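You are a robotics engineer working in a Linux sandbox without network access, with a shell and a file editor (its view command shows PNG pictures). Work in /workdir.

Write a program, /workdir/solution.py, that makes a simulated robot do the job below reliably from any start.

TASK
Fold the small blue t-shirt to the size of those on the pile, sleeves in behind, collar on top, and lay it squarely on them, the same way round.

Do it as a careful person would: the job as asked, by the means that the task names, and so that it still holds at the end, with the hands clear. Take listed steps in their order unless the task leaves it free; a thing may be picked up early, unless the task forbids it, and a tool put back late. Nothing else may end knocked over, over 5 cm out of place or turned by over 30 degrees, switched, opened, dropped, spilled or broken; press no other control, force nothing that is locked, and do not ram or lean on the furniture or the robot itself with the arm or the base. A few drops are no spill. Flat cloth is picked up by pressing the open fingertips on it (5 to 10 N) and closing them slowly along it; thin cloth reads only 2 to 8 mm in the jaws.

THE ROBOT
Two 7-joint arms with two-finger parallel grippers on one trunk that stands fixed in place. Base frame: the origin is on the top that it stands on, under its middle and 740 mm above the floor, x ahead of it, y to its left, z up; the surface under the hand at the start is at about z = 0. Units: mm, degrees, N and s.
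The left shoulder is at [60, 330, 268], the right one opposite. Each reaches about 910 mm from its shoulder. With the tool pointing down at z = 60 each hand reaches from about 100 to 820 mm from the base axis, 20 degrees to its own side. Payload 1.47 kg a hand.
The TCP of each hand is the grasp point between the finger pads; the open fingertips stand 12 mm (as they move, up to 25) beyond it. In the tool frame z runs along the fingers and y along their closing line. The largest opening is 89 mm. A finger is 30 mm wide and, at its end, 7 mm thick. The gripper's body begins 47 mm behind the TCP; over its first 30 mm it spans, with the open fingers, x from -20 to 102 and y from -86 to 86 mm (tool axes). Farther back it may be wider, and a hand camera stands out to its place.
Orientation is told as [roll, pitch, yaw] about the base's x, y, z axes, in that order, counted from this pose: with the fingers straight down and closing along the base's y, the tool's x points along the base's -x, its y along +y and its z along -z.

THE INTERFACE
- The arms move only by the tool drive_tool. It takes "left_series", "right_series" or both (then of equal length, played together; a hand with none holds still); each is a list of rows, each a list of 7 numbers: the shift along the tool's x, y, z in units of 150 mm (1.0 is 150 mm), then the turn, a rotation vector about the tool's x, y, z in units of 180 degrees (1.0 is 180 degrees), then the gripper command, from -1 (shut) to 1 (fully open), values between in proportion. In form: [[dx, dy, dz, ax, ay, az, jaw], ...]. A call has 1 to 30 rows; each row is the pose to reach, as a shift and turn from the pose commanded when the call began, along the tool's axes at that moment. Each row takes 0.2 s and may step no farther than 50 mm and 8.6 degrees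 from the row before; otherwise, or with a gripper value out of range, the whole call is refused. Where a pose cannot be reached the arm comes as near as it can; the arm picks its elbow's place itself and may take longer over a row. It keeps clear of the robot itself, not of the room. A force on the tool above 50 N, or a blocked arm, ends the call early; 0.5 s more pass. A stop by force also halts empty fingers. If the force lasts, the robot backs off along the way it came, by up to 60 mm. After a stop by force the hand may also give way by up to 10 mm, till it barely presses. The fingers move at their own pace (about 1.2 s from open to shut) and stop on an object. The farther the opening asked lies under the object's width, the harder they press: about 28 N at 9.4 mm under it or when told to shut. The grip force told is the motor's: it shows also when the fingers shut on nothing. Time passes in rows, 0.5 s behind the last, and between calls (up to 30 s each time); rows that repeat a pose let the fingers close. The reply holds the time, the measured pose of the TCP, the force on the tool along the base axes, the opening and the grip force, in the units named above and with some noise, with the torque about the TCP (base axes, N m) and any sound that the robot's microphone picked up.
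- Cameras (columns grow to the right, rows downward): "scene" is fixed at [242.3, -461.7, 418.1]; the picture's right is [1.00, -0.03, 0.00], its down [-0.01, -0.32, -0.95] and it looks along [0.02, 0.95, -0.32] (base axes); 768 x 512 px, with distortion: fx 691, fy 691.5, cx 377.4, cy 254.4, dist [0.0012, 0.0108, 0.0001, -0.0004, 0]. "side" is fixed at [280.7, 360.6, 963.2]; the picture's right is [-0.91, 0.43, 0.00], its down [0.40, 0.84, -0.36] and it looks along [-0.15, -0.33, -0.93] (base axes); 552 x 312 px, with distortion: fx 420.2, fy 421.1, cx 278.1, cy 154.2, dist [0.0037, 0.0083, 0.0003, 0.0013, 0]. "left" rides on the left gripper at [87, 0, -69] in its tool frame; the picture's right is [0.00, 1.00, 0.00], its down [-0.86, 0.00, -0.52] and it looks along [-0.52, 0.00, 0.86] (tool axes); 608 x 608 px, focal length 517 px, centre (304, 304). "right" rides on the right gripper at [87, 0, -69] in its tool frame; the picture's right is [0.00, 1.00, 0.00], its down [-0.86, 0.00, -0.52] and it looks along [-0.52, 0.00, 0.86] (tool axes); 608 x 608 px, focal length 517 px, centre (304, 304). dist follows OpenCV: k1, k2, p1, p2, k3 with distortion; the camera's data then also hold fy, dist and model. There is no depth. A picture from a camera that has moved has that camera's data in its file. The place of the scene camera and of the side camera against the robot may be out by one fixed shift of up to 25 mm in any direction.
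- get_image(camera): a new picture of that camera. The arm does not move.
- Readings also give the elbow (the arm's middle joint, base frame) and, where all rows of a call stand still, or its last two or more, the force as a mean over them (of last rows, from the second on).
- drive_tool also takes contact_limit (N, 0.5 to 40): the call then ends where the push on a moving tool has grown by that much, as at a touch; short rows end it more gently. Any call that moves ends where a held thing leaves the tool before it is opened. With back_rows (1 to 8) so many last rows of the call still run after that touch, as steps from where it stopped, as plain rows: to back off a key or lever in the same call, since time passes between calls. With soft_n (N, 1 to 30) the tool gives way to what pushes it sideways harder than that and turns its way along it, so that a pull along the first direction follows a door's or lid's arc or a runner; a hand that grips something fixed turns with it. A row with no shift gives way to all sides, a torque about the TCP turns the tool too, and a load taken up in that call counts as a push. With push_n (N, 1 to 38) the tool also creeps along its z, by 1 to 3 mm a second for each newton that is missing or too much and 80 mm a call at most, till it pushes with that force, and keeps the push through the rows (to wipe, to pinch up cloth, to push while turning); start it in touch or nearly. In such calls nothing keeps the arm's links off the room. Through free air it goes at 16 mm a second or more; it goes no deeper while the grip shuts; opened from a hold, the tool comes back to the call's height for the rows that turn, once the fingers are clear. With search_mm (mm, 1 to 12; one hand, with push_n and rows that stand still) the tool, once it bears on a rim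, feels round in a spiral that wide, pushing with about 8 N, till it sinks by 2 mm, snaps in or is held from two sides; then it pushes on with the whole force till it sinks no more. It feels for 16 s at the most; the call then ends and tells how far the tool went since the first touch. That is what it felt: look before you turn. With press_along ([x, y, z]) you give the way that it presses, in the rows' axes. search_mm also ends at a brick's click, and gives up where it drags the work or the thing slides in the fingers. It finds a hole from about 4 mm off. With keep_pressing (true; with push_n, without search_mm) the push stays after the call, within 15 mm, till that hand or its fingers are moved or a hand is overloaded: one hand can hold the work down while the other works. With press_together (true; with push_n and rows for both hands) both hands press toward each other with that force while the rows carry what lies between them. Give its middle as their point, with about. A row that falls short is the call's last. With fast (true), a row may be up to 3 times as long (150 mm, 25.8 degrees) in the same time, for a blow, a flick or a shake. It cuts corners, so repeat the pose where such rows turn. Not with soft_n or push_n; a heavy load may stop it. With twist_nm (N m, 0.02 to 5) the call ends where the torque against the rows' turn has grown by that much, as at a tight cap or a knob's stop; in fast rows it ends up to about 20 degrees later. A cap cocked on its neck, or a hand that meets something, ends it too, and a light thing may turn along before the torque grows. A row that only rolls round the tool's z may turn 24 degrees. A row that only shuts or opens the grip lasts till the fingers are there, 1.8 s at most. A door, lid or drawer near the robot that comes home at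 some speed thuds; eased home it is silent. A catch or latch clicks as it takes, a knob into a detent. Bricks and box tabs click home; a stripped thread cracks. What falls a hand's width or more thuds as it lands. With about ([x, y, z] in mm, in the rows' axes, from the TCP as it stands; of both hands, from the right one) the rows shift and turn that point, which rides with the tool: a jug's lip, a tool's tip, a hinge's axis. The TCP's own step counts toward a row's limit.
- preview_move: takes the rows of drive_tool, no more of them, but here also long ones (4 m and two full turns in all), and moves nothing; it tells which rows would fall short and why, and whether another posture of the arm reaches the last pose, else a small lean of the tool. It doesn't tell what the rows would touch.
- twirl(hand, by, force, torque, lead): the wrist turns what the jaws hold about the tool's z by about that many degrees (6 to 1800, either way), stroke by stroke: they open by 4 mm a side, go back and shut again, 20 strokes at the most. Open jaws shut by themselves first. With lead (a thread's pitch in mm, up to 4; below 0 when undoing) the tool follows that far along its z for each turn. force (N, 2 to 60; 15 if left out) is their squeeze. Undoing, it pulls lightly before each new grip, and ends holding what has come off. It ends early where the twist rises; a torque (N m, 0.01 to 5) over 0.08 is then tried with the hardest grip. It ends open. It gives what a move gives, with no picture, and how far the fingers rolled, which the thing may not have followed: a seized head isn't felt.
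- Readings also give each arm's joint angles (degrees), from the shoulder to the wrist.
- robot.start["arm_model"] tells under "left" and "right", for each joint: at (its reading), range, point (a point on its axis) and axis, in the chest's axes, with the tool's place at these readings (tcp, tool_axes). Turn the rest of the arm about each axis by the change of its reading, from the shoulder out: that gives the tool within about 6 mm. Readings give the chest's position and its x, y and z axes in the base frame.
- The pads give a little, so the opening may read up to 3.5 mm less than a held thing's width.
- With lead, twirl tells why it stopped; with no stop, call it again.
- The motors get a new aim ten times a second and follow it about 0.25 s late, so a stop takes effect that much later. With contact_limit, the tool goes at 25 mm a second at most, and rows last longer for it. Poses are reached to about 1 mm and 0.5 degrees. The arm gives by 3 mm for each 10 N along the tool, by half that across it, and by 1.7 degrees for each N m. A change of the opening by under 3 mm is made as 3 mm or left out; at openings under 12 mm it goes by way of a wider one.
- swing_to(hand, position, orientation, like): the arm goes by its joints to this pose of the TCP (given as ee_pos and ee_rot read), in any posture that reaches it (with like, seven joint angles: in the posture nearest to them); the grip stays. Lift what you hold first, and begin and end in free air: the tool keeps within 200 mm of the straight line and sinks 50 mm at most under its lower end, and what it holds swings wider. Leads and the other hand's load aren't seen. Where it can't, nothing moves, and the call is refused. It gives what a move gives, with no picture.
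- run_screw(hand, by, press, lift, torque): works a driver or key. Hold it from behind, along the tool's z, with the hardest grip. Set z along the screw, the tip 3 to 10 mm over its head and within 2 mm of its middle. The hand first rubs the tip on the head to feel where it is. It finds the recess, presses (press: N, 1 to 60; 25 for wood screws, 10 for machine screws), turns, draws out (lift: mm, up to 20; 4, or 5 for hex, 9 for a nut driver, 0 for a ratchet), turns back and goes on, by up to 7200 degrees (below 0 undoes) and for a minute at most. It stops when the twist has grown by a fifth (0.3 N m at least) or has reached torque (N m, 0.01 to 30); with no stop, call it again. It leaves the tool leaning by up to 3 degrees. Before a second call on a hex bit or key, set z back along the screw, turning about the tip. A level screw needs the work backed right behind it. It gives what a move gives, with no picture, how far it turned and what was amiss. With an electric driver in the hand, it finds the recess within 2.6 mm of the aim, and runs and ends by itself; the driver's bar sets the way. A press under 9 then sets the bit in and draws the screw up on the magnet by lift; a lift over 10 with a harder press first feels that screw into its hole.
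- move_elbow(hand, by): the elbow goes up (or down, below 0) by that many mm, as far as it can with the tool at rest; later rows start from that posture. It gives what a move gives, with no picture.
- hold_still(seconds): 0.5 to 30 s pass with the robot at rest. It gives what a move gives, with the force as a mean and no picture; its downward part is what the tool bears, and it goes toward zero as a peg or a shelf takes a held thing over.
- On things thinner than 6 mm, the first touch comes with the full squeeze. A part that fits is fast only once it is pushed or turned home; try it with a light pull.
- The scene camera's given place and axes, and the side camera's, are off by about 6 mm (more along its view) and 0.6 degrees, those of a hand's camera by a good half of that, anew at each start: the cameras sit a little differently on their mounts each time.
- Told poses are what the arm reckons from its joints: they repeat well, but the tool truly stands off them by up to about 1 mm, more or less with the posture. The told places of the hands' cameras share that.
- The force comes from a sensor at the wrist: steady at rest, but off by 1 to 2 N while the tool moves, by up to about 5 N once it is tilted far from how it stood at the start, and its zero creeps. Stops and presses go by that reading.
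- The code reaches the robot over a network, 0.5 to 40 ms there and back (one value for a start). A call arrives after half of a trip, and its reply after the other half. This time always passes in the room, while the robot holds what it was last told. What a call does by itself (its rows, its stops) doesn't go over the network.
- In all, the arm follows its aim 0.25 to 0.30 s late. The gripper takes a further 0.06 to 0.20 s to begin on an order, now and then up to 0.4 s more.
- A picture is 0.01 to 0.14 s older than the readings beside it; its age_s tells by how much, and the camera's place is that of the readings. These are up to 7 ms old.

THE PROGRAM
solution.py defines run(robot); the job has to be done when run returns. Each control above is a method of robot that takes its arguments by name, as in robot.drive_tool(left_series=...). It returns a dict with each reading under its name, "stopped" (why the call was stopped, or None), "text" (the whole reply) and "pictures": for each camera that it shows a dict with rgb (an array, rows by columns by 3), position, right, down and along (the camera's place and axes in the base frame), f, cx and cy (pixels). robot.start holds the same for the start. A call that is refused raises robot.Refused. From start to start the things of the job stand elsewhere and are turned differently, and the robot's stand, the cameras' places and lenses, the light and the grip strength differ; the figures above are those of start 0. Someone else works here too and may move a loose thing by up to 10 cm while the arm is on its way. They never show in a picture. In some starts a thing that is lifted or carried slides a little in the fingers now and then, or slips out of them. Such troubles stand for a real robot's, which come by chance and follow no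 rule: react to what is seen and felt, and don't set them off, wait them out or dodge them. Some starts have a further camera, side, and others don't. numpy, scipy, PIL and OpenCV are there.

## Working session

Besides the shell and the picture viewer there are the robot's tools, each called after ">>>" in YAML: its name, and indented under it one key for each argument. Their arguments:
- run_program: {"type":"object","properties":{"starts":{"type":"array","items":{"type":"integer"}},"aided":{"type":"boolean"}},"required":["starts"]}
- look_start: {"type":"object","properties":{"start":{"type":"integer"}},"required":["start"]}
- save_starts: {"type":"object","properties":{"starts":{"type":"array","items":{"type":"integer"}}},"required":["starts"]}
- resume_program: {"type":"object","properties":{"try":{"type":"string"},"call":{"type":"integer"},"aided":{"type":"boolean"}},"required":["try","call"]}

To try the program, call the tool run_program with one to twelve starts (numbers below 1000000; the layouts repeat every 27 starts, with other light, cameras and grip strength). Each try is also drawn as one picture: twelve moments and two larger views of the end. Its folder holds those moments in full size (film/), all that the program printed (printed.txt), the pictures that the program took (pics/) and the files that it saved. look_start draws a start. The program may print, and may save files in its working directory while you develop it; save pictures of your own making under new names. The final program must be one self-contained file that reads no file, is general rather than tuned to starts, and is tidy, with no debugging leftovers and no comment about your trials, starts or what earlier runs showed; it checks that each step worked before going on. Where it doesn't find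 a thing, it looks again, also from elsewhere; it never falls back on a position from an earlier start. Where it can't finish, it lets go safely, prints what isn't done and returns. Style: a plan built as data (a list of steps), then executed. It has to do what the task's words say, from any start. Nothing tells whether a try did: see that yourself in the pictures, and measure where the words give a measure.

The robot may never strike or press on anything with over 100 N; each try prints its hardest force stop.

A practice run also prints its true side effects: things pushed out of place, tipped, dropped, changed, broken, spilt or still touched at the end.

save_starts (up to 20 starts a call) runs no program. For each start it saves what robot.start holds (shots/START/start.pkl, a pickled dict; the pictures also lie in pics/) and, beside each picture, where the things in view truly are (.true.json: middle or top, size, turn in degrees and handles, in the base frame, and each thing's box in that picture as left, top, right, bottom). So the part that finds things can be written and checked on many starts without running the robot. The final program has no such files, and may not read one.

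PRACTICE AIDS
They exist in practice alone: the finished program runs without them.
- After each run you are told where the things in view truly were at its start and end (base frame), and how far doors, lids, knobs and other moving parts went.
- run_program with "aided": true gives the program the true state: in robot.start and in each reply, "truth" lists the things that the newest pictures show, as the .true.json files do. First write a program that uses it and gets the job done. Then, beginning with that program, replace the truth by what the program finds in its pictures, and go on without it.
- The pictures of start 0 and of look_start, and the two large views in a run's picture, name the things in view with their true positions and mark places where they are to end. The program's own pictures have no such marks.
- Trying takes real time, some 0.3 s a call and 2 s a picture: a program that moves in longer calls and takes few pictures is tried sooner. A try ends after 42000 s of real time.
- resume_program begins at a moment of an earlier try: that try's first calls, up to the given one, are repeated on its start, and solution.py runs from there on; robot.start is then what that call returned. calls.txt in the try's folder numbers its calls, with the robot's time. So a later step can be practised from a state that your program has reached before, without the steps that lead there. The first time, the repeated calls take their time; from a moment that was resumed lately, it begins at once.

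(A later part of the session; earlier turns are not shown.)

View /workdir/tmp/s.png

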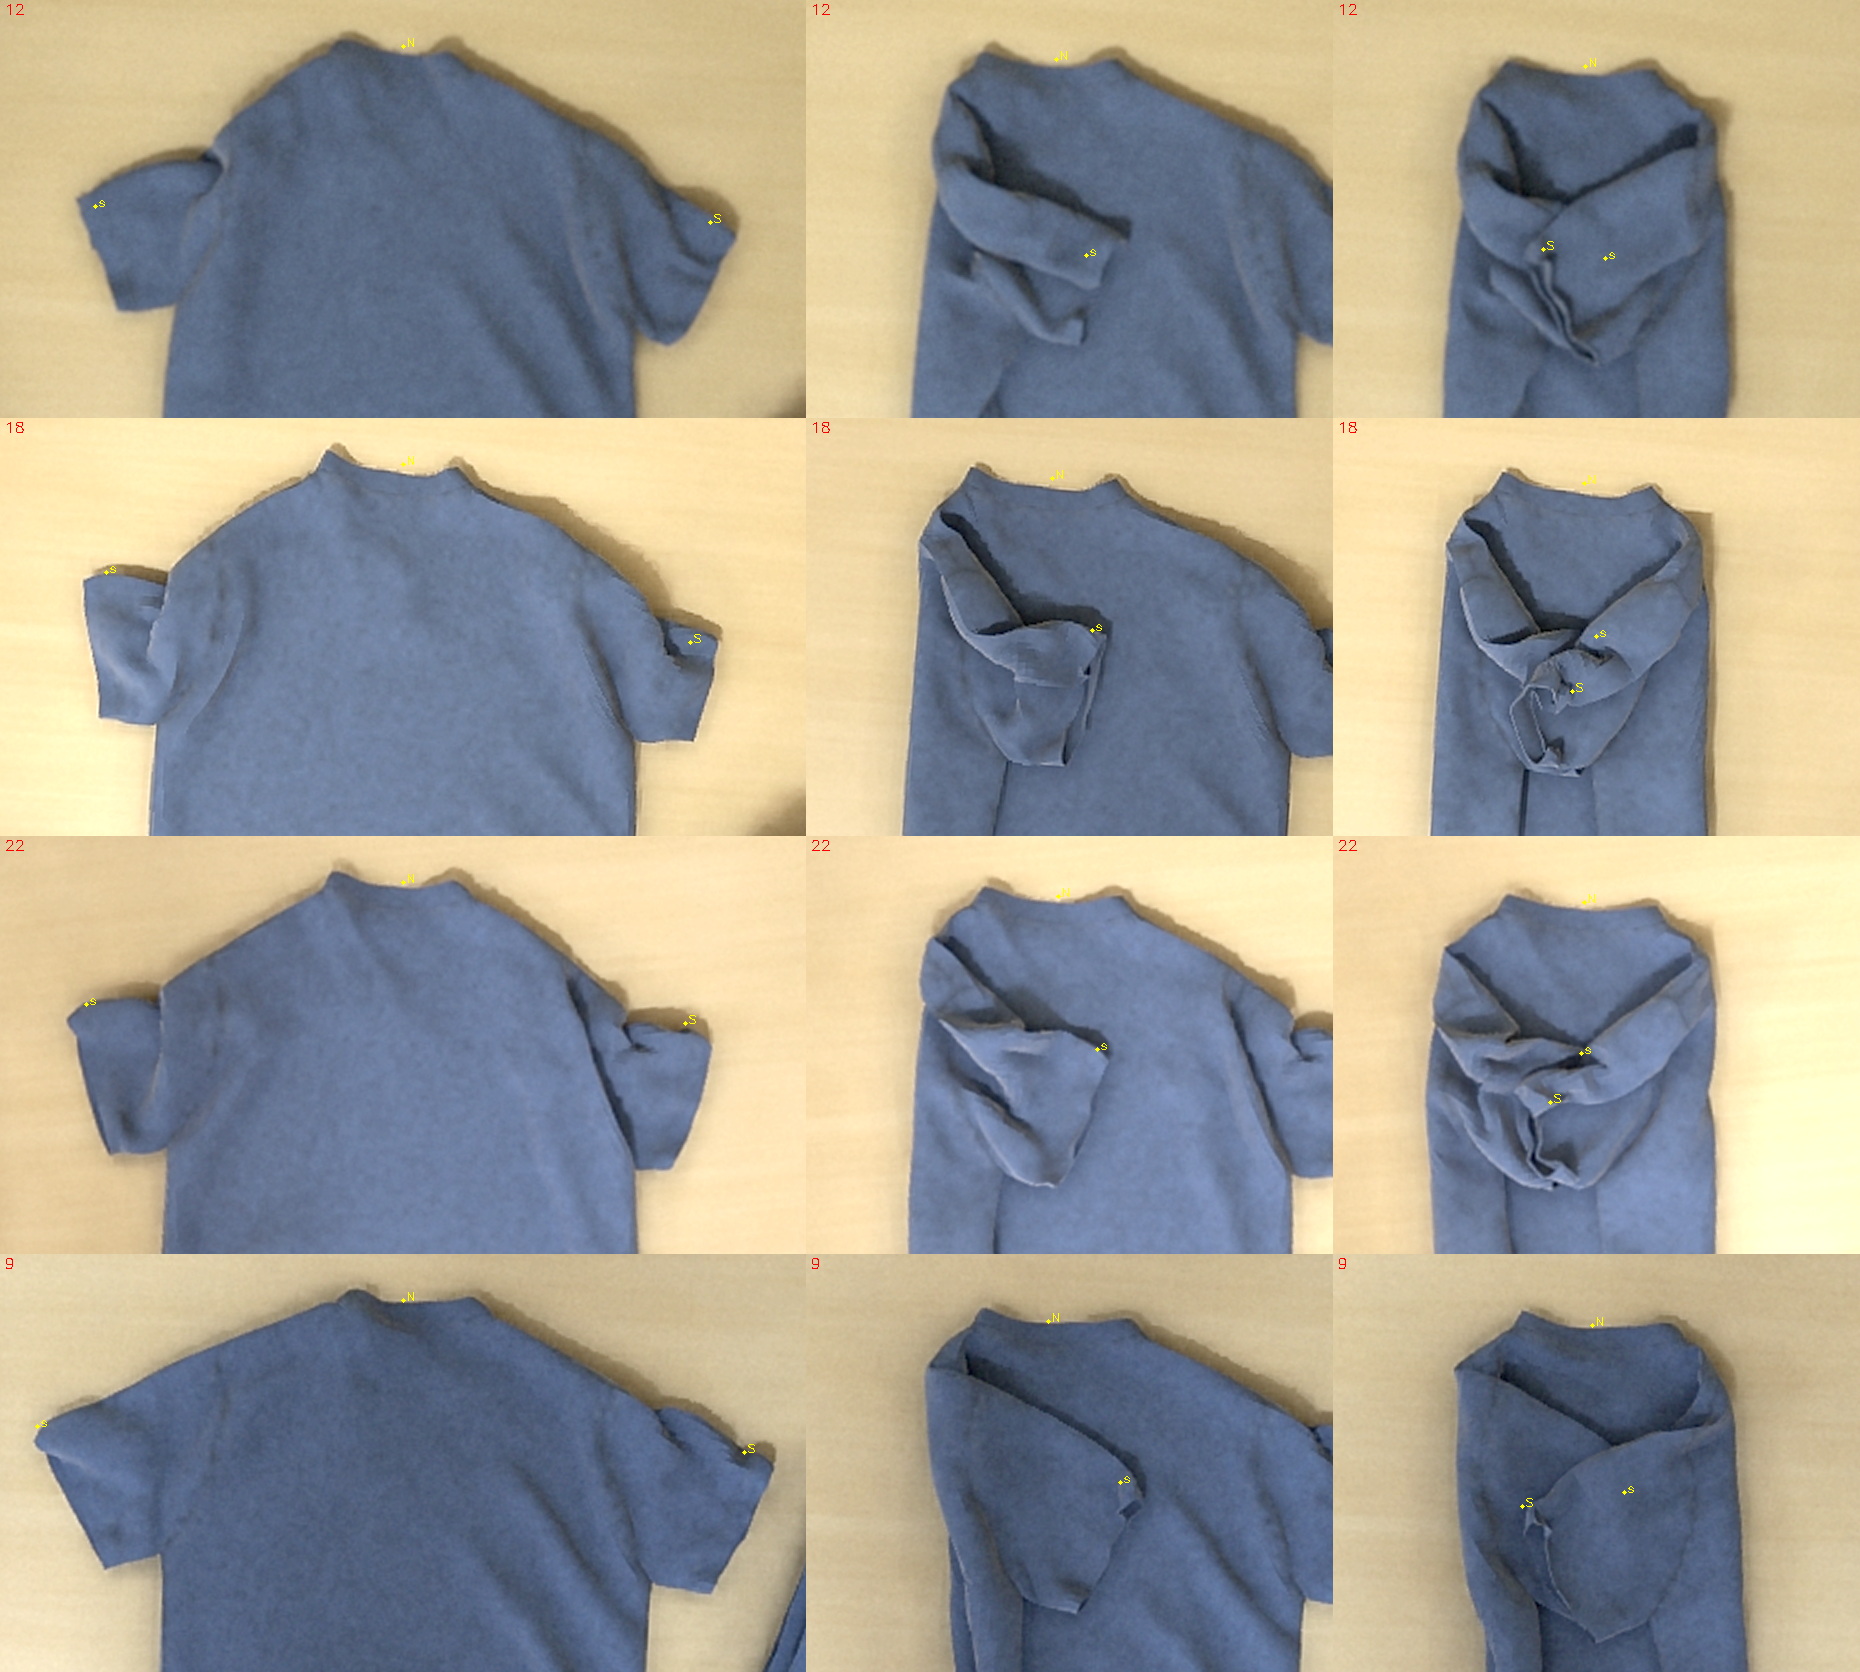

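```bash
cd /workdir && ls && wc -l base.py top.py plan.py folds.py job.py var.py dev.py && cat mk.sh && cat base.py
```

```text
air.py
base.py
dev.py
e1.py
e2.py
e3.py
e4.py
e5.py
e6.py
ex.py
fake.py
folds.py
job.py
kin.py
lib0.py
mk.sh
mv.py
pics
plan.py
runs
sheet.py
shots
sm.py
solution.py
start0
stg.py
summ.py
tmp
top.py
tv.py
var.py
vis0.py
  202 base.py
  123 top.py
  179 plan.py
  158 folds.py
  366 job.py
    3 var.py
   47 dev.py
 1078 total
#!/bin/bash
cat "$@" dev.py > solution.py
from itertools import combinations, permutations

import cv2
import numpy as np
from scipy import ndimage
from scipy.optimize import least_squares
from scipy.spatial import cKDTree
from scipy.spatial.transform import Rotation

HANDS = ("left", "right")
SIDE = {"left": 1, "right": -1}
OTHER = {"left": "right", "right": "left"}
TOOL_DOWN = np.diag([-1.0, 1.0, -1.0])
CAMERA_IN_TOOL = np.array([87.0, 0.0, -69.0])
CAMERA_SLANT = 31.1
OPEN = 89.0
BASES = {"left": np.array([60.0, 330.0, 268.0]), "right": np.array([60.0, -330.0, 268.0])}


def norm(v):
    return np.linalg.norm(v, axis=-1)


def unit(v):
    return v / np.maximum(norm(v)[..., None], 1e-9)


def heading(v):
    v = np.asarray(v, float)
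    return np.degrees(np.arctan2(v[..., 1], v[..., 0]))


def toward(angle):
    return np.stack([np.cos(np.radians(angle)), np.sin(np.radians(angle))], -1)


def wrap(angle):
    return (angle + 180.0) % 360.0 - 180.0


def turned(v, angle):
    c, s = toward(angle)
    return np.asarray(v, float) @ np.array([[c, s], [-s, c]])


def tip_length(opening):
    """How far the fingertips stand beyond the TCP."""
    return np.sqrt(55.0 ** 2 - (opening / 2 - 9) ** 2) - 30.0


# A pose is [x, y, z, spin, lean x, lean y, opening]: spin is the heading of the hand's camera
# side, lean the angle from straight down times the way that the fingers point.

def pose(xy, z, spin, lean=(0, 0), opening=0.0):
    return np.array([xy[0], xy[1], z, spin, lean[0], lean[1], opening], float)


def changed(p, xy=None, z=None, spin=None, lean=None, opening=None):
    p = p.copy()
    for where, value in ((slice(0, 2), xy), (2, z), (3, spin), (slice(4, 6), lean), (6, opening)):
        if value is not None:
            p[where] = value
    return p


def axes_of(poses):
    """The tool's axes as columns, for one pose or an array of them."""
    flat = np.radians(np.reshape(poses, (-1, 7)))
    zero = np.zeros(len(flat))
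    turn = Rotation.from_rotvec(np.c_[flat[:, 5], -flat[:, 4], zero]) * Rotation.from_rotvec(np.c_[zero, zero, flat[:, 3] + np.pi])
    return (turn.as_matrix() @ TOOL_DOWN).reshape(np.shape(poses)[:-1] + (3, 3))


def bearing(hand, xy):
    return heading(np.asarray(xy)[..., :2] - BASES[hand][:2])


def eye(position, spin, pitch):
    """Pose that puts the camera at position, looking pitch degrees from straight down, over the fingers."""
    p = pose((0, 0), 0, spin, toward(spin) * (CAMERA_SLANT - pitch), OPEN)
    p[:3] = np.asarray(position, float) - axes_of(p) @ CAMERA_IN_TOOL
    return p


class Setback(Exception):
    """A step did not work out; the job goes on from a new look."""


class Arms:
    """Moves the hands through poses and keeps what was last commanded."""

    def __init__(self, robot):
        self.robot = robot
        self.reply = robot.start
        self.at = {}
        for hand in HANDS:
            opening = self.opening(hand)
            self.at[hand] = pose((0, 0), 0, 0, opening=0.0 if opening < 12 else opening)
            self.adopt(hand)

    def opening(self, hand):
        return self.reply[hand + "_opening"]

    def force(self, hand):
        return np.array(self.reply[hand + "_ft_force"])

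    def position(self, hand):
        return np.array(self.reply[hand + "_ee_pos"], float)

    def adopt(self, hand):
        """Takes the measured pose as the commanded one."""
        turn = Rotation.from_euler("xyz", self.reply[hand + "_ee_rot"], degrees=True).as_matrix()
        z = (turn @ TOOL_DOWN)[:, 2]
        lean = unit(z[:2]) * np.degrees(np.arccos(np.clip(-z[2], -1, 1)))
        upright = cv2.Rodrigues(np.radians([-lean[1], lean[0], 0.0]))[0] @ turn
        place = self.position(hand)
        if self.force(hand)[2] > 3:
            place[2] -= 0.3 * self.force(hand)[2]
        wound = bearing(hand, place) + SIDE[hand] * self.reply[hand + "_joint angles"][6]
        spin = wound + wrap(heading(upright[:, 0]) + 180 - wound)
        self.at[hand] = pose(place, place[2], spin, lean, self.at[hand][6])

    def rows(self, paths, step, turn):
        """Cuts the paths, which pass their way points together, into rows."""
        last = {h: self.at[h] for h in paths}
        rows = {h: [] for h in paths}
        for k in range(max(map(len, paths.values()))):
            goal = {h: path[min(k, len(path) - 1)] for h, path in paths.items()}
            count = 1
            for h in paths:
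                d = goal[h] - last[h]
                angle = np.hypot(d[3], np.linalg.norm(d[4:6]))
                while True:
                    count = max(count, int(np.ceil(max(np.linalg.norm(d[:3]) / step, angle / turn) - 1e-6)))
                    frames = axes_of(np.linspace(last[h], goal[h], count + 1))
                    cosine = min(np.trace(a.T @ b) for a, b in zip(frames, frames[1:])) / 2 - 0.5
                    if cosine > np.cos(np.radians(turn + 0.2)):
                        break
                    count += 1
            for h in paths:
                rows[h] += [last[h] + (goal[h] - last[h]) * i / count for i in range(1, count + 1)]
            last = goal
        return rows

    def go(self, paths, step=48.0, turn=8.2, **options):
        """Plays the paths (hand: pose or list of poses); returns why it stopped early, or None."""
        paths = {h: p if isinstance(p, list) else [p] for h, p in paths.items()}
        rows = self.rows(paths, step, turn)
        for first in range(0, len(next(iter(rows.values()))), 30):
            series = {}
            for hand, poses in rows.items():
                origin, frame = self.at[hand][:3], axes_of(self.at[hand])
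                series[hand + "_series"] = [
                    [*map(float, (p[:3] - origin) @ frame / 150),
                     *map(float, Rotation.from_matrix(frame.T @ axes_of(p)).as_rotvec() / np.pi),
                     float(np.clip(2 * p[6] / OPEN - 1, -1, 1))] for p in poses[first:first + 30]]
            self.reply = self.robot.drive_tool(**series, **options)
            stopped = self.reply["stopped"]
            for hand, poses in rows.items():
                self.at[hand] = poses[first:first + 30][-1].copy()
                short = f"{hand} hand out of reach" in self.reply["text"]
                if stopped or short or "push_n" in options or np.linalg.norm(self.at[hand][:3] - self.position(hand)) > 8:
                    self.adopt(hand)
            if stopped:
                return stopped
        return None

    def picture(self, camera):
        return self.robot.get_image(camera=camera)["pictures"][camera]


def project(picture, points):
    d = np.asarray(points, float) - picture["position"]
    depth = np.maximum(d @ picture["along"], 1e-3)
    return np.stack([picture["cx"] + picture["f"] * (d @ picture["right"]) / depth,
                     picture["cy"] + picture["f"] * (d @ picture["down"]) / depth], -1)


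def on_plane(picture, pixels, z):
    pixels = np.asarray(pixels, float)
    rays = (picture["along"] + (pixels[..., :1] - picture["cx"]) / picture["f"] * picture["right"]
            + (pixels[..., 1:] - picture["cy"]) / picture["f"] * picture["down"])
    return (picture["position"] + rays * (z - picture["position"][2]) / rays[..., 2:])[..., :2]


def finger_shade():
    mask = np.zeros((608, 608), np.uint8)
    left = np.array([[0, 445], [30, 383], [92, 383], [128, 495], [92, 608], [0, 608]])
    cv2.fillPoly(mask, [left, np.array([[608, 445], [572, 383], [490, 383], [457, 490], [495, 608], [608, 608]])], 1)
    return mask.astype(bool)


FINGERS = finger_shade()


def disc(radius):
    return cv2.getStructuringElement(cv2.MORPH_ELLIPSE, (2 * radius + 1, 2 * radius + 1))


def blueness(rgb, blur):
    smooth = cv2.GaussianBlur(rgb.astype(np.float32), (0, 0), blur)
    return (smooth[..., 2] - smooth[..., 0]) / (smooth[..., 2] + smooth[..., 0] + 12), smooth.max(2)
```

```bash
cd /workdir && cat top.py plan.py
```

```text
# The table is mapped in square cells; rows run along x and columns along y.

CELL = 2.0
GRID_ORIGIN = np.array([-100.0, -900.0])
GRID_SHAPE = (500, 900)


def cells(xy):
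    """Map pixels (column, row) of places on the table."""
    return ((np.asarray(xy, float) - GRID_ORIGIN) / CELL)[..., ::-1]


def places(pixels):
    return np.asarray(pixels, float)[..., ::-1] * CELL + GRID_ORIGIN


GRID = places(np.dstack(np.indices(GRID_SHAPE)[::-1]))


def sample(grid, xy):
    where = np.moveaxis(cells(xy)[..., ::-1], -1, 0)
    return ndimage.map_coordinates(grid, where.reshape(2, -1), order=1, mode="nearest").reshape(where.shape[1:])


def filled(polygon):
    mask = np.zeros(GRID_SHAPE, np.uint8)
    cv2.fillPoly(mask, [np.round(cells(polygon) * 8).astype(np.int32)], 1, shift=3)
    return mask.astype(bool)


def depth_in(mask):
    """Distance to the mask's edge, below zero outside of it."""
    inside, outside = (cv2.distanceTransform(m.astype(np.uint8), cv2.DIST_L2, 5) for m in (mask, ~mask))
    return np.where(mask, inside - 0.5, 0.5 - outside) * CELL


def patches(mask, least):
    """The connected parts of at least that area, largest first."""
    labels, _ = ndimage.label(mask)
    areas = np.bincount(labels.ravel())[1:] * CELL ** 2
    return [labels == i + 1 for i in np.argsort(-areas) if areas[i] >= least]


class View:
    """A picture as a map of the plane at height z."""

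    def __init__(self, picture, z):
        self.picture = picture
        self.eye = np.asarray(picture["position"], float)
        uv = np.clip(project(picture, np.dstack([GRID, np.full(GRID_SHAPE, z)])), -50, 700).astype(np.float32)
        clear = cv2.erode((~FINGERS).astype(np.uint8), disc(2), borderValue=0)
        self.rgb = cv2.remap(picture["rgb"], uv, None, cv2.INTER_LINEAR, borderMode=cv2.BORDER_REPLICATE)
        self.seen = cv2.remap(clear, uv, None, cv2.INTER_NEAREST).astype(bool)
        blue, self.bright = blueness(self.rgb, 0.6)
        wood = blue[self.seen & (blue < -0.08)]
        self.blue = blue - (np.median(wood) if len(wood) else -0.25)
        self.cloth = self.find_cloth()

    def find_cloth(self):
        bluish = (self.blue > 0.25) & (self.bright > 8) & self.seen
        labels, count = ndimage.label(cv2.morphologyEx(bluish.astype(np.uint8), cv2.MORPH_OPEN, disc(1)))
        index = np.arange(count + 1)
        dyed = ndimage.sum(self.blue > 0.37, labels, index) > np.maximum(150, 0.4 * np.bincount(labels.ravel()))
        dyed[0] = False
        return ndimage.binary_fill_holes(dyed[labels])

    def logo(self, patch):
        """Where the pale print shows on a patch of cloth."""
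        inner = depth_in(patch) > 5
        if not inner.any():
            return inner
        pale = (self.bright > 1.3 * np.median(self.bright[patch])) & (self.blue < 0.7 * np.median(self.blue[patch]))
        return cv2.morphologyEx((inner & pale).astype(np.uint8), cv2.MORPH_OPEN, disc(1)).astype(bool)

    def whole(self, patch):
        return not (cv2.dilate(patch.astype(np.uint8), disc(2)).astype(bool) & ~self.seen).any()

    def edges(self):
        shade = np.log(cv2.GaussianBlur(self.rgb.astype(np.float32), (0, 0), 1.3) + 10)
        slope = np.hypot(*np.gradient(shade, axis=(0, 1))).max(2)
        return slope > 0.06


def outline(mask, spacing=3.0):
    """Evenly spaced points round the largest patch, counter-clockwise."""
    contours = cv2.findContours(mask.astype(np.uint8), cv2.RETR_EXTERNAL, cv2.CHAIN_APPROX_NONE)[0]
    contour = places(max(contours, key=cv2.contourArea)[:, 0])
    return resample(ndimage.gaussian_filter1d(contour, 1.0, axis=0, mode="wrap"), spacing)


def resample(polygon, spacing):
    if cv2.contourArea(polygon.astype(np.float32), oriented=True) < 0:
        polygon = polygon[::-1]
    ring = np.vstack([polygon, polygon[:1]])
    run = np.r_[0, np.cumsum(np.linalg.norm(np.diff(ring, axis=0), axis=1))]
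    at = np.linspace(0, run[-1], int(run[-1] / spacing), endpoint=False)
    return np.stack([np.interp(at, run, ring[:, 0]), np.interp(at, run, ring[:, 1])], 1)


def tips(ring, arm=11, widest=135):
    """The outline's outward corners, sharpest first: (place, inward direction, angle)."""
    a, b = np.roll(ring, arm, 0) - ring, np.roll(ring, -arm, 0) - ring
    angle = np.degrees(np.arctan2(b[:, 0] * a[:, 1] - b[:, 1] * a[:, 0], (a * b).sum(1))) % 360
    sharp = (angle == ndimage.minimum_filter1d(angle, 2 * arm - 3, mode="wrap")) & (angle < widest)
    found = [(ring[i], unit(unit(a[i]) + unit(b[i])), angle[i]) for i in np.flatnonzero(sharp)]
    return sorted(found, key=lambda tip: tip[2])


def merged(views, layers):
    """Takes each cell from the view that sees it most squarely."""
    distance = [np.where(v.seen, np.linalg.norm(GRID - v.eye[:2], axis=2), 1e6) for v in views]
    return np.choose(np.argmin(distance, axis=0), layers) & (np.min(distance, axis=0) < 1e6)


def bare_top(views, cloth):
    """The table top that lies open round the cloth, and under it."""
    blocked = merged(views, [v.edges() for v in views]) | ~np.any([v.seen for v in views], axis=0)
    blocked &= depth_in(np.any([v.cloth for v in views], axis=0)) < -35
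    wide = depth_in(~blocked) > 30
    labels, _ = ndimage.label(wide)
    return depth_in(labels == np.bincount(labels[cloth & wide]).argmax()) > -30


# An arm is a chain of balls: column, upper arm, forearm, wrist, gripper, camera and fingers.

COLUMN = np.array([[0.0, 0.0, -210.0], [0.0, 0.0, -110.0], [0.0, 0.0, 0.0]])
HAND_BALLS = np.array([[0, 0, -247], [0, 0, -170], [0, 0, -100], [0, 40, -60], [0, -40, -60], [80, 0, -75], [0, 0, 0]], float)
RADII = np.array([62, 55, 72, 65, 65, 65, 55, 50, 52, 48, 45, 45, 30, 30, 28, 22], float)
MAST = np.array([[0.0, 0.0, 40.0], [0.0, 0.0, 110.0], [-40.0, 0.0, 250.0], [-60.0, 0.0, 400.0]])
FINGERTIP = 24.0
AMPLE = 25.0
PARTED, BRUSH = 30.0, 36.0
LEANS = np.vstack([[0, 0]] + [size * toward(np.arange(0, 360, 45)) for size in (13, 27, 42)])
RIDGE_LEANS = np.linspace(-30, 30, len(LEANS))


def arm_balls(hand, poses):
    """Middles of the balls, and the distance from the shoulder to the wrist."""
    axes, shoulder = axes_of(poses), BASES[hand]
    lower = poses[..., None, :3] + HAND_BALLS @ np.swapaxes(axes, -1, -2)
    z, reach = axes[..., 2], lower[..., 0, :] - shoulder
    reach = reach - 76 * unit(reach - z * (reach * z).sum(-1, keepdims=True))
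    span, line = norm(reach), unit(reach)
    along = np.clip((span ** 2 + 298 ** 2 - 351 ** 2) / (2 * span + 1e-6), -297, 297)[..., None]
    elbow = along * line + np.sqrt(298 ** 2 - along ** 2) * unit([0, 0, 1] - line * line[..., 2:])
    links = [elbow * t for t in (0.35, 0.7, 1)] + [elbow + (reach - elbow) * t for t in (0.33, 0.66, 1)]
    column = np.broadcast_to(COLUMN, lower.shape[:-2] + COLUMN.shape)
    return np.concatenate([shoulder + column, shoulder + np.stack(links, -2), lower], -2), span


def gap(a, a_radii, b, b_radii):
    squared = (a * a).sum(-1)[..., None] + (b * b).sum(-1)[..., None, :] - 2 * a @ np.swapaxes(b, -1, -2)
    return (np.sqrt(np.maximum(squared, 0)) - a_radii[:, None] - b_radii).min((-1, -2))


class Room:
    """Where the table top is free, and how well the arms fit over it."""

    def __init__(self, top, pile, pile_height):
        rows = np.flatnonzero(top.sum(1) > 100)
        self.wall = GRID[rows[-1], 0, 0] + 10
        self.free = depth_in(top & ~pile)
        self.off_pile, self.pile_height = -depth_in(pile), pile_height
        self.clear_of_tall = depth_in(top | (GRID[..., 0] < self.wall - 170)) + 10

    def ease(self, hand, poses):
        """Room to spare for one arm, in mm, and its balls."""
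        balls, span = arm_balls(hand, poses)
        lower, radii = balls[..., 8:, :], RADII[8:]
        low = sample(self.free, lower[..., :2]) - radii + 20
        low = np.maximum(low, 3 * (lower[..., 2] - radii - 55))
        tall = np.maximum(sample(self.clear_of_tall, lower[..., :2]), lower[..., 2] - 220)
        tall = np.minimum(tall, self.wall - lower[..., 0]) - radii
        pile = np.maximum(sample(self.off_pile, lower[..., :2]), lower[..., 2] - self.pile_height) - radii
        limits = [636 - span, span - 140, low.min(-1), tall.min(-1), pile.min(-1), gap(lower, radii, balls[..., :3, :], RADII[:3]),
                  gap(lower, radii, MAST, np.full(len(MAST), 55.0)), 3 * (lower[..., :-1, 2] - radii[:-1] - 15).min(-1)]
        return np.min(limits, axis=0), balls

    def ease_of_both(self, poses):
        (left, left_balls), (right, right_balls) = (self.ease(hand, poses[hand]) for hand in HANDS)
        return np.minimum(np.minimum(left, right), gap(left_balls, RADII, right_balls, RADII))

    def ease_along(self, paths):
        """The least room to spare on the way through these poses."""
        poses = {h: np.vstack([np.linspace(a, b, 8) for a, b in zip(path, path[1:])]) for h, path in paths.items()}
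        return (self.ease_of_both(poses) if len(poses) == 2 else self.ease(*next(iter(poses.items())))[0]).min()

    def wound(self, hand, path, other, held_spin):
        """Spins along a path: turned by half turns to suit the wrist, with the camera off the other hand."""
        out = bearing(hand, path)
        if held_spin is not None:
            return path[:, 3] + 180 * np.round((held_spin - path[0, 3]) / 180)
        choices = [path[:, 3] + 180 * k for k in range(-3, 4)]

        def trouble(spins):
            facing = 0 if other is None else (toward(spins) * unit(other - path)[:, :2]).sum(-1).max()
            return max(np.abs(spins - out).max() - 160, 0) + 10 * facing + 0.02 * np.abs(spins - out).max()
        return min(choices, key=trouble)

    def fit(self, paths, held=None):
        """Turns paths of the fingertips into paths of the hands, leaned as far as they need to be.

        Unless the hands hold the cloth already (held: their poses), the first point is a pinch, at which
        both fingers have to stand level. Returns the room to spare and the paths."""
        options, ease, balls, strain = {}, {}, {}, 0
        for hand, path in paths.items():
            path = np.array(path)
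            other = np.array(paths[OTHER[hand]]) if len(paths) == 2 else None
            spins, out = self.wound(hand, path, other, held[hand][3] if held else None), bearing(hand, path)
            path[:, 3] = np.clip(spins, out - 162, out + 162)
            strain = max(strain, np.abs(spins - path[:, 3]).max())
            poses = np.repeat(path[:, None], len(LEANS), 1)
            poses[..., 4:6] += LEANS
            if not held:
                poses[0, :, 4:6] = RIDGE_LEANS[:, None] * toward(path[0, 3])
            axes = axes_of(poses)
            poses[..., :3] -= FINGERTIP * axes[..., 2]
            poses[..., 2] += 15 * np.abs(axes[..., 2, 0]) + (7 + poses[..., 6] / 2) * np.abs(axes[..., 2, 1])
            options[hand] = poses
            ease[hand], balls[hand] = self.ease(hand, poses)
        cost = {h: 0.25 * norm(options[h][..., 4:6] - np.array(paths[h])[:, None, 4:6]) for h in paths}
        if len(paths) == 2:
            spare = np.minimum(np.minimum(ease["left"][:, :, None], ease["right"][:, None]),
                               gap(balls["left"][:, :, None], RADII, balls["right"][:, None], RADII))
            merit = np.minimum(spare, AMPLE) - cost["left"][:, :, None] - cost["right"][:, None]
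            picks = dict(zip(HANDS, np.divmod(merit.reshape(len(merit), -1).argmax(1), len(LEANS))))
        else:
            (hand,) = paths
            merit = np.minimum(ease[hand], AMPLE) - cost[hand]
            picks = {hand: merit.argmax(1)}
        fitted = {h: [poses[i] for poses, i in zip(options[h], picks[h])] for h in paths}
        worst = min(merit.reshape(len(merit), -1).max(1).min(), self.ease_along(fitted) + 8)
        crossing = max(r[1] - l[1] for l, r in zip(paths["left"], paths["right"])) if len(paths) == 2 else 0
        return worst - max(strain - 10, 0) - 0.2 * max(crossing - 100, 0), fitted

    def best_fit(self, first, second):
        """Fits two fingertip paths to the hands, whichever way round suits them better."""
        ways = ({"left": first, "right": second}, {"left": second, "right": first})
        return max((self.fit(way) for way in ways), key=lambda fitted: fitted[0])

    def site(self, footprint, merit, angles):
        """The frame at which the footprint lies on free table and merit(frame) is best."""
        x, y = np.meshgrid(np.arange(120, 740, 30.0), np.arange(-420, 560, 30.0))
        middle = footprint.mean(0)
        frames, rough = [], []
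        for angle in angles:
            spread = Frame((0, 0), angle).to_table(footprint - middle)
            centres = np.c_[x.ravel(), y.ravel()]
            lying = np.minimum(sample(self.free, centres[:, None] + spread).min(1), AMPLE)
            far = np.max([norm(centres - BASES[hand][:2]) for hand in HANDS], axis=0)
            rough.append(lying - 0.15 * np.abs(far - 480) - 0.1 * abs(wrap(angle - np.mean(angles))))
            frames.append(np.c_[centres, np.full(len(centres), angle)])
        frames, rough = np.vstack(frames), np.concatenate(rough)

        def framed(q):
            return Frame(q[:2] - Frame((0, 0), q[2]).to_table(middle), q[2])

        def worth(q):
            lying = min(sample(self.free, framed(q).to_table(footprint)).min() + 10, AMPLE)
            parts = np.r_[lying, merit(framed(q))]
            return parts.min() + 0.3 * parts.mean()

        seeds = []
        for q in frames[np.argsort(-rough)[:900]]:
            if len(seeds) < 30 and all(norm((q - seed) * [1, 1, 4]) > 55 for seed in seeds):
                seeds.append(q)
        ranked = [(worth(q), q) for q in seeds]
        scatter = np.random.default_rng(0)
        for size in np.geomspace(22, 5, 170):
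            ranked.sort(key=lambda entry: -entry[0])
            if ranked[0][0] > 13 and size < 16:
                break
            q = ranked[scatter.integers(1 + size // 4)][1] + size * scatter.normal(size=3) * [1, 1, 0.3]
            ranked.append((worth(q), q))
        return framed(max(ranked, key=lambda entry: entry[0])[1])


class Frame:
    """Axes on the table: u across a shirt, to the left, and v down from its collar, which points along angle."""

    def __init__(self, origin, angle):
        self.origin, self.angle = np.asarray(origin, float), float(angle)
        self.axes = np.array([toward(self.angle + 90), -toward(self.angle)])

    def to_table(self, uv):
        return self.origin + np.asarray(uv, float) @ self.axes

    def from_table(self, xy):
        return (np.asarray(xy, float) - self.origin) @ self.axes.T

    def path(self, points, ridge, lets_go=True):
        """Fingertip path through (u, v, z) points; ridge is the way of the pinched fold, from the collar's.

        Letting go takes one more point: the parted fingers brush on over the edge that they held."""
        points = np.array(points, float)
        path = [pose(self.to_table(p[:2]), p[2], self.angle + ridge) for p in points]
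        if lets_go:
            path[-1][6] = PARTED
            path.append(changed(path[-1], xy=path[-1][:2] + BRUSH * unit(path[-1][:2] - path[-2][:2])))
        return path
```

```bash
cd /workdir && cat folds.py
```

```text
# The shirt lying flat, as (u, v) points from the middle of its collar round one side to the hem.

HALF_WIDTH, LENGTH = 155.0, 440.0
HALF_SHAPE = np.array([[0, 12], [22, 9], [41, 0], [58, 16], [145, 57], [245, 110], [194, 199], [HALF_WIDTH, 186], [HALF_WIDTH, LENGTH]])
SHAPE = np.vstack([HALF_SHAPE, HALF_SHAPE[:0:-1] * [-1, 1]])
FOOTPRINT = np.vstack([resample(SHAPE * [0.94, 1], 40), [(u, v) for u in (-70, 70) for v in (100, 220, 340)]])
CUFF = np.array([222.0, 150.0])
BITE = 28.0
JAWS = 42.0
INSET = BITE - JAWS / 2
LOOP = 13.0
TAPER = 12.0
HANG = LENGTH - BITE
HEM_GRIP = 2 * HALF_WIDTH - 42
RIDGES = ((0, 0), (45, 6), (-45, 6), (90, 9))


def lay_paths(frame, width):
    """Both hands carry the hanging shirt down and back, so that it trails out flat."""
    course = [(-35, HANG + 55), (-22, HANG + 8), (205, 0.46 * HANG), (HANG - 12, 9)]
    paths = [frame.path([(side * width / 2, v, z) for v, z in course], 90) for side in (1, -1)]
    return dict(zip(HANDS, paths if abs(wrap(frame.angle)) < 90 else paths[::-1]))


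def side_paths(frame, side, crease, sleeve, cuff, corner, ridge):
    """One hand on the sleeve and one on the hem's corner turn a side over onto the back.

    The sleeve is taken where it lies and drawn out to cuff first. All are (u, v) with u counted outward."""
    reach = cuff[0] - BITE - crease
    upper = [(sleeve[0] - INSET, sleeve[1], 0), (crease + reach - 3, cuff[1], 0.35 * reach), (crease + 0.35 * reach, cuff[1], 0.85 * reach),
             (crease - 0.25 * reach, cuff[1], 0.75 * reach), (crease - reach + LOOP, cuff[1], 16)]
    inset = np.array([INSET, 20]) + abs(np.sin(np.radians(ridge))) * np.array([13, -8])
    u, v = corner - inset
    lower = [(u, v, 0), (corner[0] - BITE, v, 20), (crease + 10, v, 42), (crease - 22, v, 38),
             (2 * (crease - TAPER) - (corner[0] - BITE) + LOOP, v, 14)]
    return frame.path(np.array(upper) * [side, 1, 1], 0), frame.path(np.array(lower) * [side, 1, 1], ridge * side)


def fit_side(room, frame, side, crease, sleeve, cuff, corner, every=1):
    best = (-np.inf, None)
    for ridge, drawback in RIDGES:
        if best[0] < AMPLE - drawback - 3:
            spare, paths = room.best_fit(*(p[::every] for p in side_paths(frame, side, crease, sleeve, cuff, corner, ridge)))
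            best = max(best, (spare - drawback, paths), key=lambda fitted: fitted[0])
    return best


def hem_paths(frame, grips, crease):
    """The hands carry the hem, which they take at the (u, v) of grips, over to the shoulders."""
    paths = []
    for u, hem in grips:
        arm = hem - BITE - crease
        course = [(hem - INSET, 0), (crease + 0.8 * arm, 0.35 * arm), (crease + 0.25 * arm, 0.75 * arm),
                  (crease - 0.35 * arm, 0.65 * arm), (crease - arm + 2 * LOOP, 24)]
        paths.append(frame.path([(u, v, z) for v, z in course], 90))
    return paths


def lay_merit(room, frame, width):
    paths = lay_paths(frame, width)
    outward = {hand: changed(path[0], spin=heading(path[0] - paths[OTHER[hand]][0])) for hand, path in paths.items()}
    return room.fit({hand: path[::2] for hand, path in paths.items()}, outward)[0]


def folding_merit(room, frame):
    corner = np.array([HALF_WIDTH, LENGTH])
    hem = hem_paths(frame, ((58, LENGTH), (-58, LENGTH)), 215)
    return [lay_merit(room, frame, HEM_GRIP), room.best_fit(*([path[0], path[2], path[5]] for path in hem))[0],
            *(fit_side(room, frame, side, 90, CUFF, CUFF, corner, every=4)[0] for side in (1, -1))]


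def straight_edges(ring):
    """Edges of the outline that could be the hem, likeliest first: (doubt, first end, second end)."""
    index = cKDTree(ring).query([tip[0] for tip in tips(ring, widest=145)])[1]
    edges = []
    for first, last in permutations(index, 2):
        run = np.roll(ring, -first, 0)[:(last - first) % len(ring) + 1]
        length, along = norm(run[-1] - run[0]), unit(run[-1] - run[0])
        if not 250 < length < 350 or len(run) * 3 > 1.15 * length:
            continue
        s, off = ((run[6:-6] - run[0]) @ np.array([along, turned(along, 90)]).T).T
        curve = np.polyval(np.polyfit(s, off, 2), s)
        legs = ring[first - 22] - run[0], ring[(last + 22) % len(ring)] - run[-1]
        slants = [wrap(heading(leg) - heading(along) - 90) for leg in legs]
        doubt = abs(length - 2 * HALF_WIDTH + 8) / 16 + (off - curve).std() / 1.2 + np.ptp(curve) / 15 + np.abs(slants).sum() / 50
        edges.append((doubt, run[0], run[-1]))
    return sorted((edge for edge in edges if edge[0] < 5.5), key=lambda edge: edge[0])


def end_corners(ring, way):
    """The two corners at that end of the outline, counter-clockwise."""
    def merit(pair):
        (a, _, a_angle), (b, _, b_angle) = pair
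        return (a + b) @ way / 2 - 0.5 * abs((b - a) @ turned(way, 90) - 2 * HALF_WIDTH + 15) - 0.15 * (a_angle + b_angle)
    first, second = max(permutations(tips(ring, widest=150), 2), key=merit)
    return first[0], second[0]


class Profile:
    """The edges of a patch of cloth in a shirt's frame."""

    ACROSS, DOWN = np.arange(-300, 301, 2.0), np.arange(-80, 541, 2.0)

    def __init__(self, patch, frame):
        self.frame = frame
        uv = np.dstack(np.meshgrid(self.ACROSS, self.DOWN))
        self.inside = sample(patch.astype(np.float32), frame.to_table(uv)) > 0.5

    def side(self, side, v):
        """How far out that side lies at these v."""
        return np.interp(v, self.DOWN, np.where(self.inside, side * self.ACROSS, -300).max(1) + 1)

    def top(self, u):
        return np.interp(u, self.ACROSS, np.where(self.inside, self.DOWN[:, None], 540).min(0) - 1)

    def bottom(self, u):
        return np.interp(u, self.ACROSS, np.where(self.inside, self.DOWN[:, None], -80).max(0) + 1)


def shoulder_line(u):
    return np.interp(np.abs(u), *HALF_SHAPE[:5].T)


def settled(patch, frame, sides, span=(230, 400)):
    """The frame that fits the collar and the straight sides; sides tells their u where it is known."""
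    depth = depth_in(patch)
    u, v = np.linspace(-80, 80, 21), np.linspace(*span, 12)
    collar = np.c_[u, shoulder_line(u)]
    free = [side for side, at in sides.items() if at is None]
    profile = Profile(patch, frame)

    def misfit(q):
        at = {**sides, **dict(zip(free, q[3:]))}
        points = np.vstack([collar] + [np.c_[np.full(len(v), side * at[side]), v] for side in at])
        moved = Frame(frame.origin + q[:2], frame.angle + q[2] / 4)
        return sample(depth, moved.to_table(points))
    start = np.r_[0, 0, 0, [np.median(profile.side(side, v)) for side in free]]
    q = least_squares(misfit, start, loss="soft_l1", f_scale=3.0,
                      jac=lambda q: np.stack([misfit(q + e) - misfit(q - e) for e in np.eye(len(q))], 1) / 2).x
    return Frame(frame.origin + q[:2], frame.angle + q[2] / 4)


def lying_open(patch):
    """The frame that suits the patch best, and how far the patch is from a shirt spread out in it (1 is just fit to fold)."""
    depth, middle = depth_in(patch), GRID[patch].mean(0)
    body = resample(SHAPE, 12)
    body = body[np.abs(body[:, 0]) <= HALF_WIDTH + 1]
    frames = [Frame(middle + down * toward(angle), angle) for angle in range(-180, 180, 5) for down in (215, 230, 245)]
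    frame = min(frames, key=lambda f: np.minimum(np.abs(sample(depth, f.to_table(body))), 30).mean())
    frame = settled(patch, frame, {1: HALF_WIDTH, -1: HALF_WIDTH})
    profile = Profile(patch, frame)
    u, v = np.linspace(-80, 80, 21), np.linspace(240, 390, 16)
    sides = np.abs([profile.side(side, v) - HALF_WIDTH for side in (1, -1)])
    collar = np.abs(profile.top(u) - shoulder_line(u))
    hem = np.abs(profile.bottom(1.4 * u) - LENGTH)
    return frame, max(sides.mean() / 9, sides.max() / 25, collar.mean() / 9, hem.max() / 25)
```

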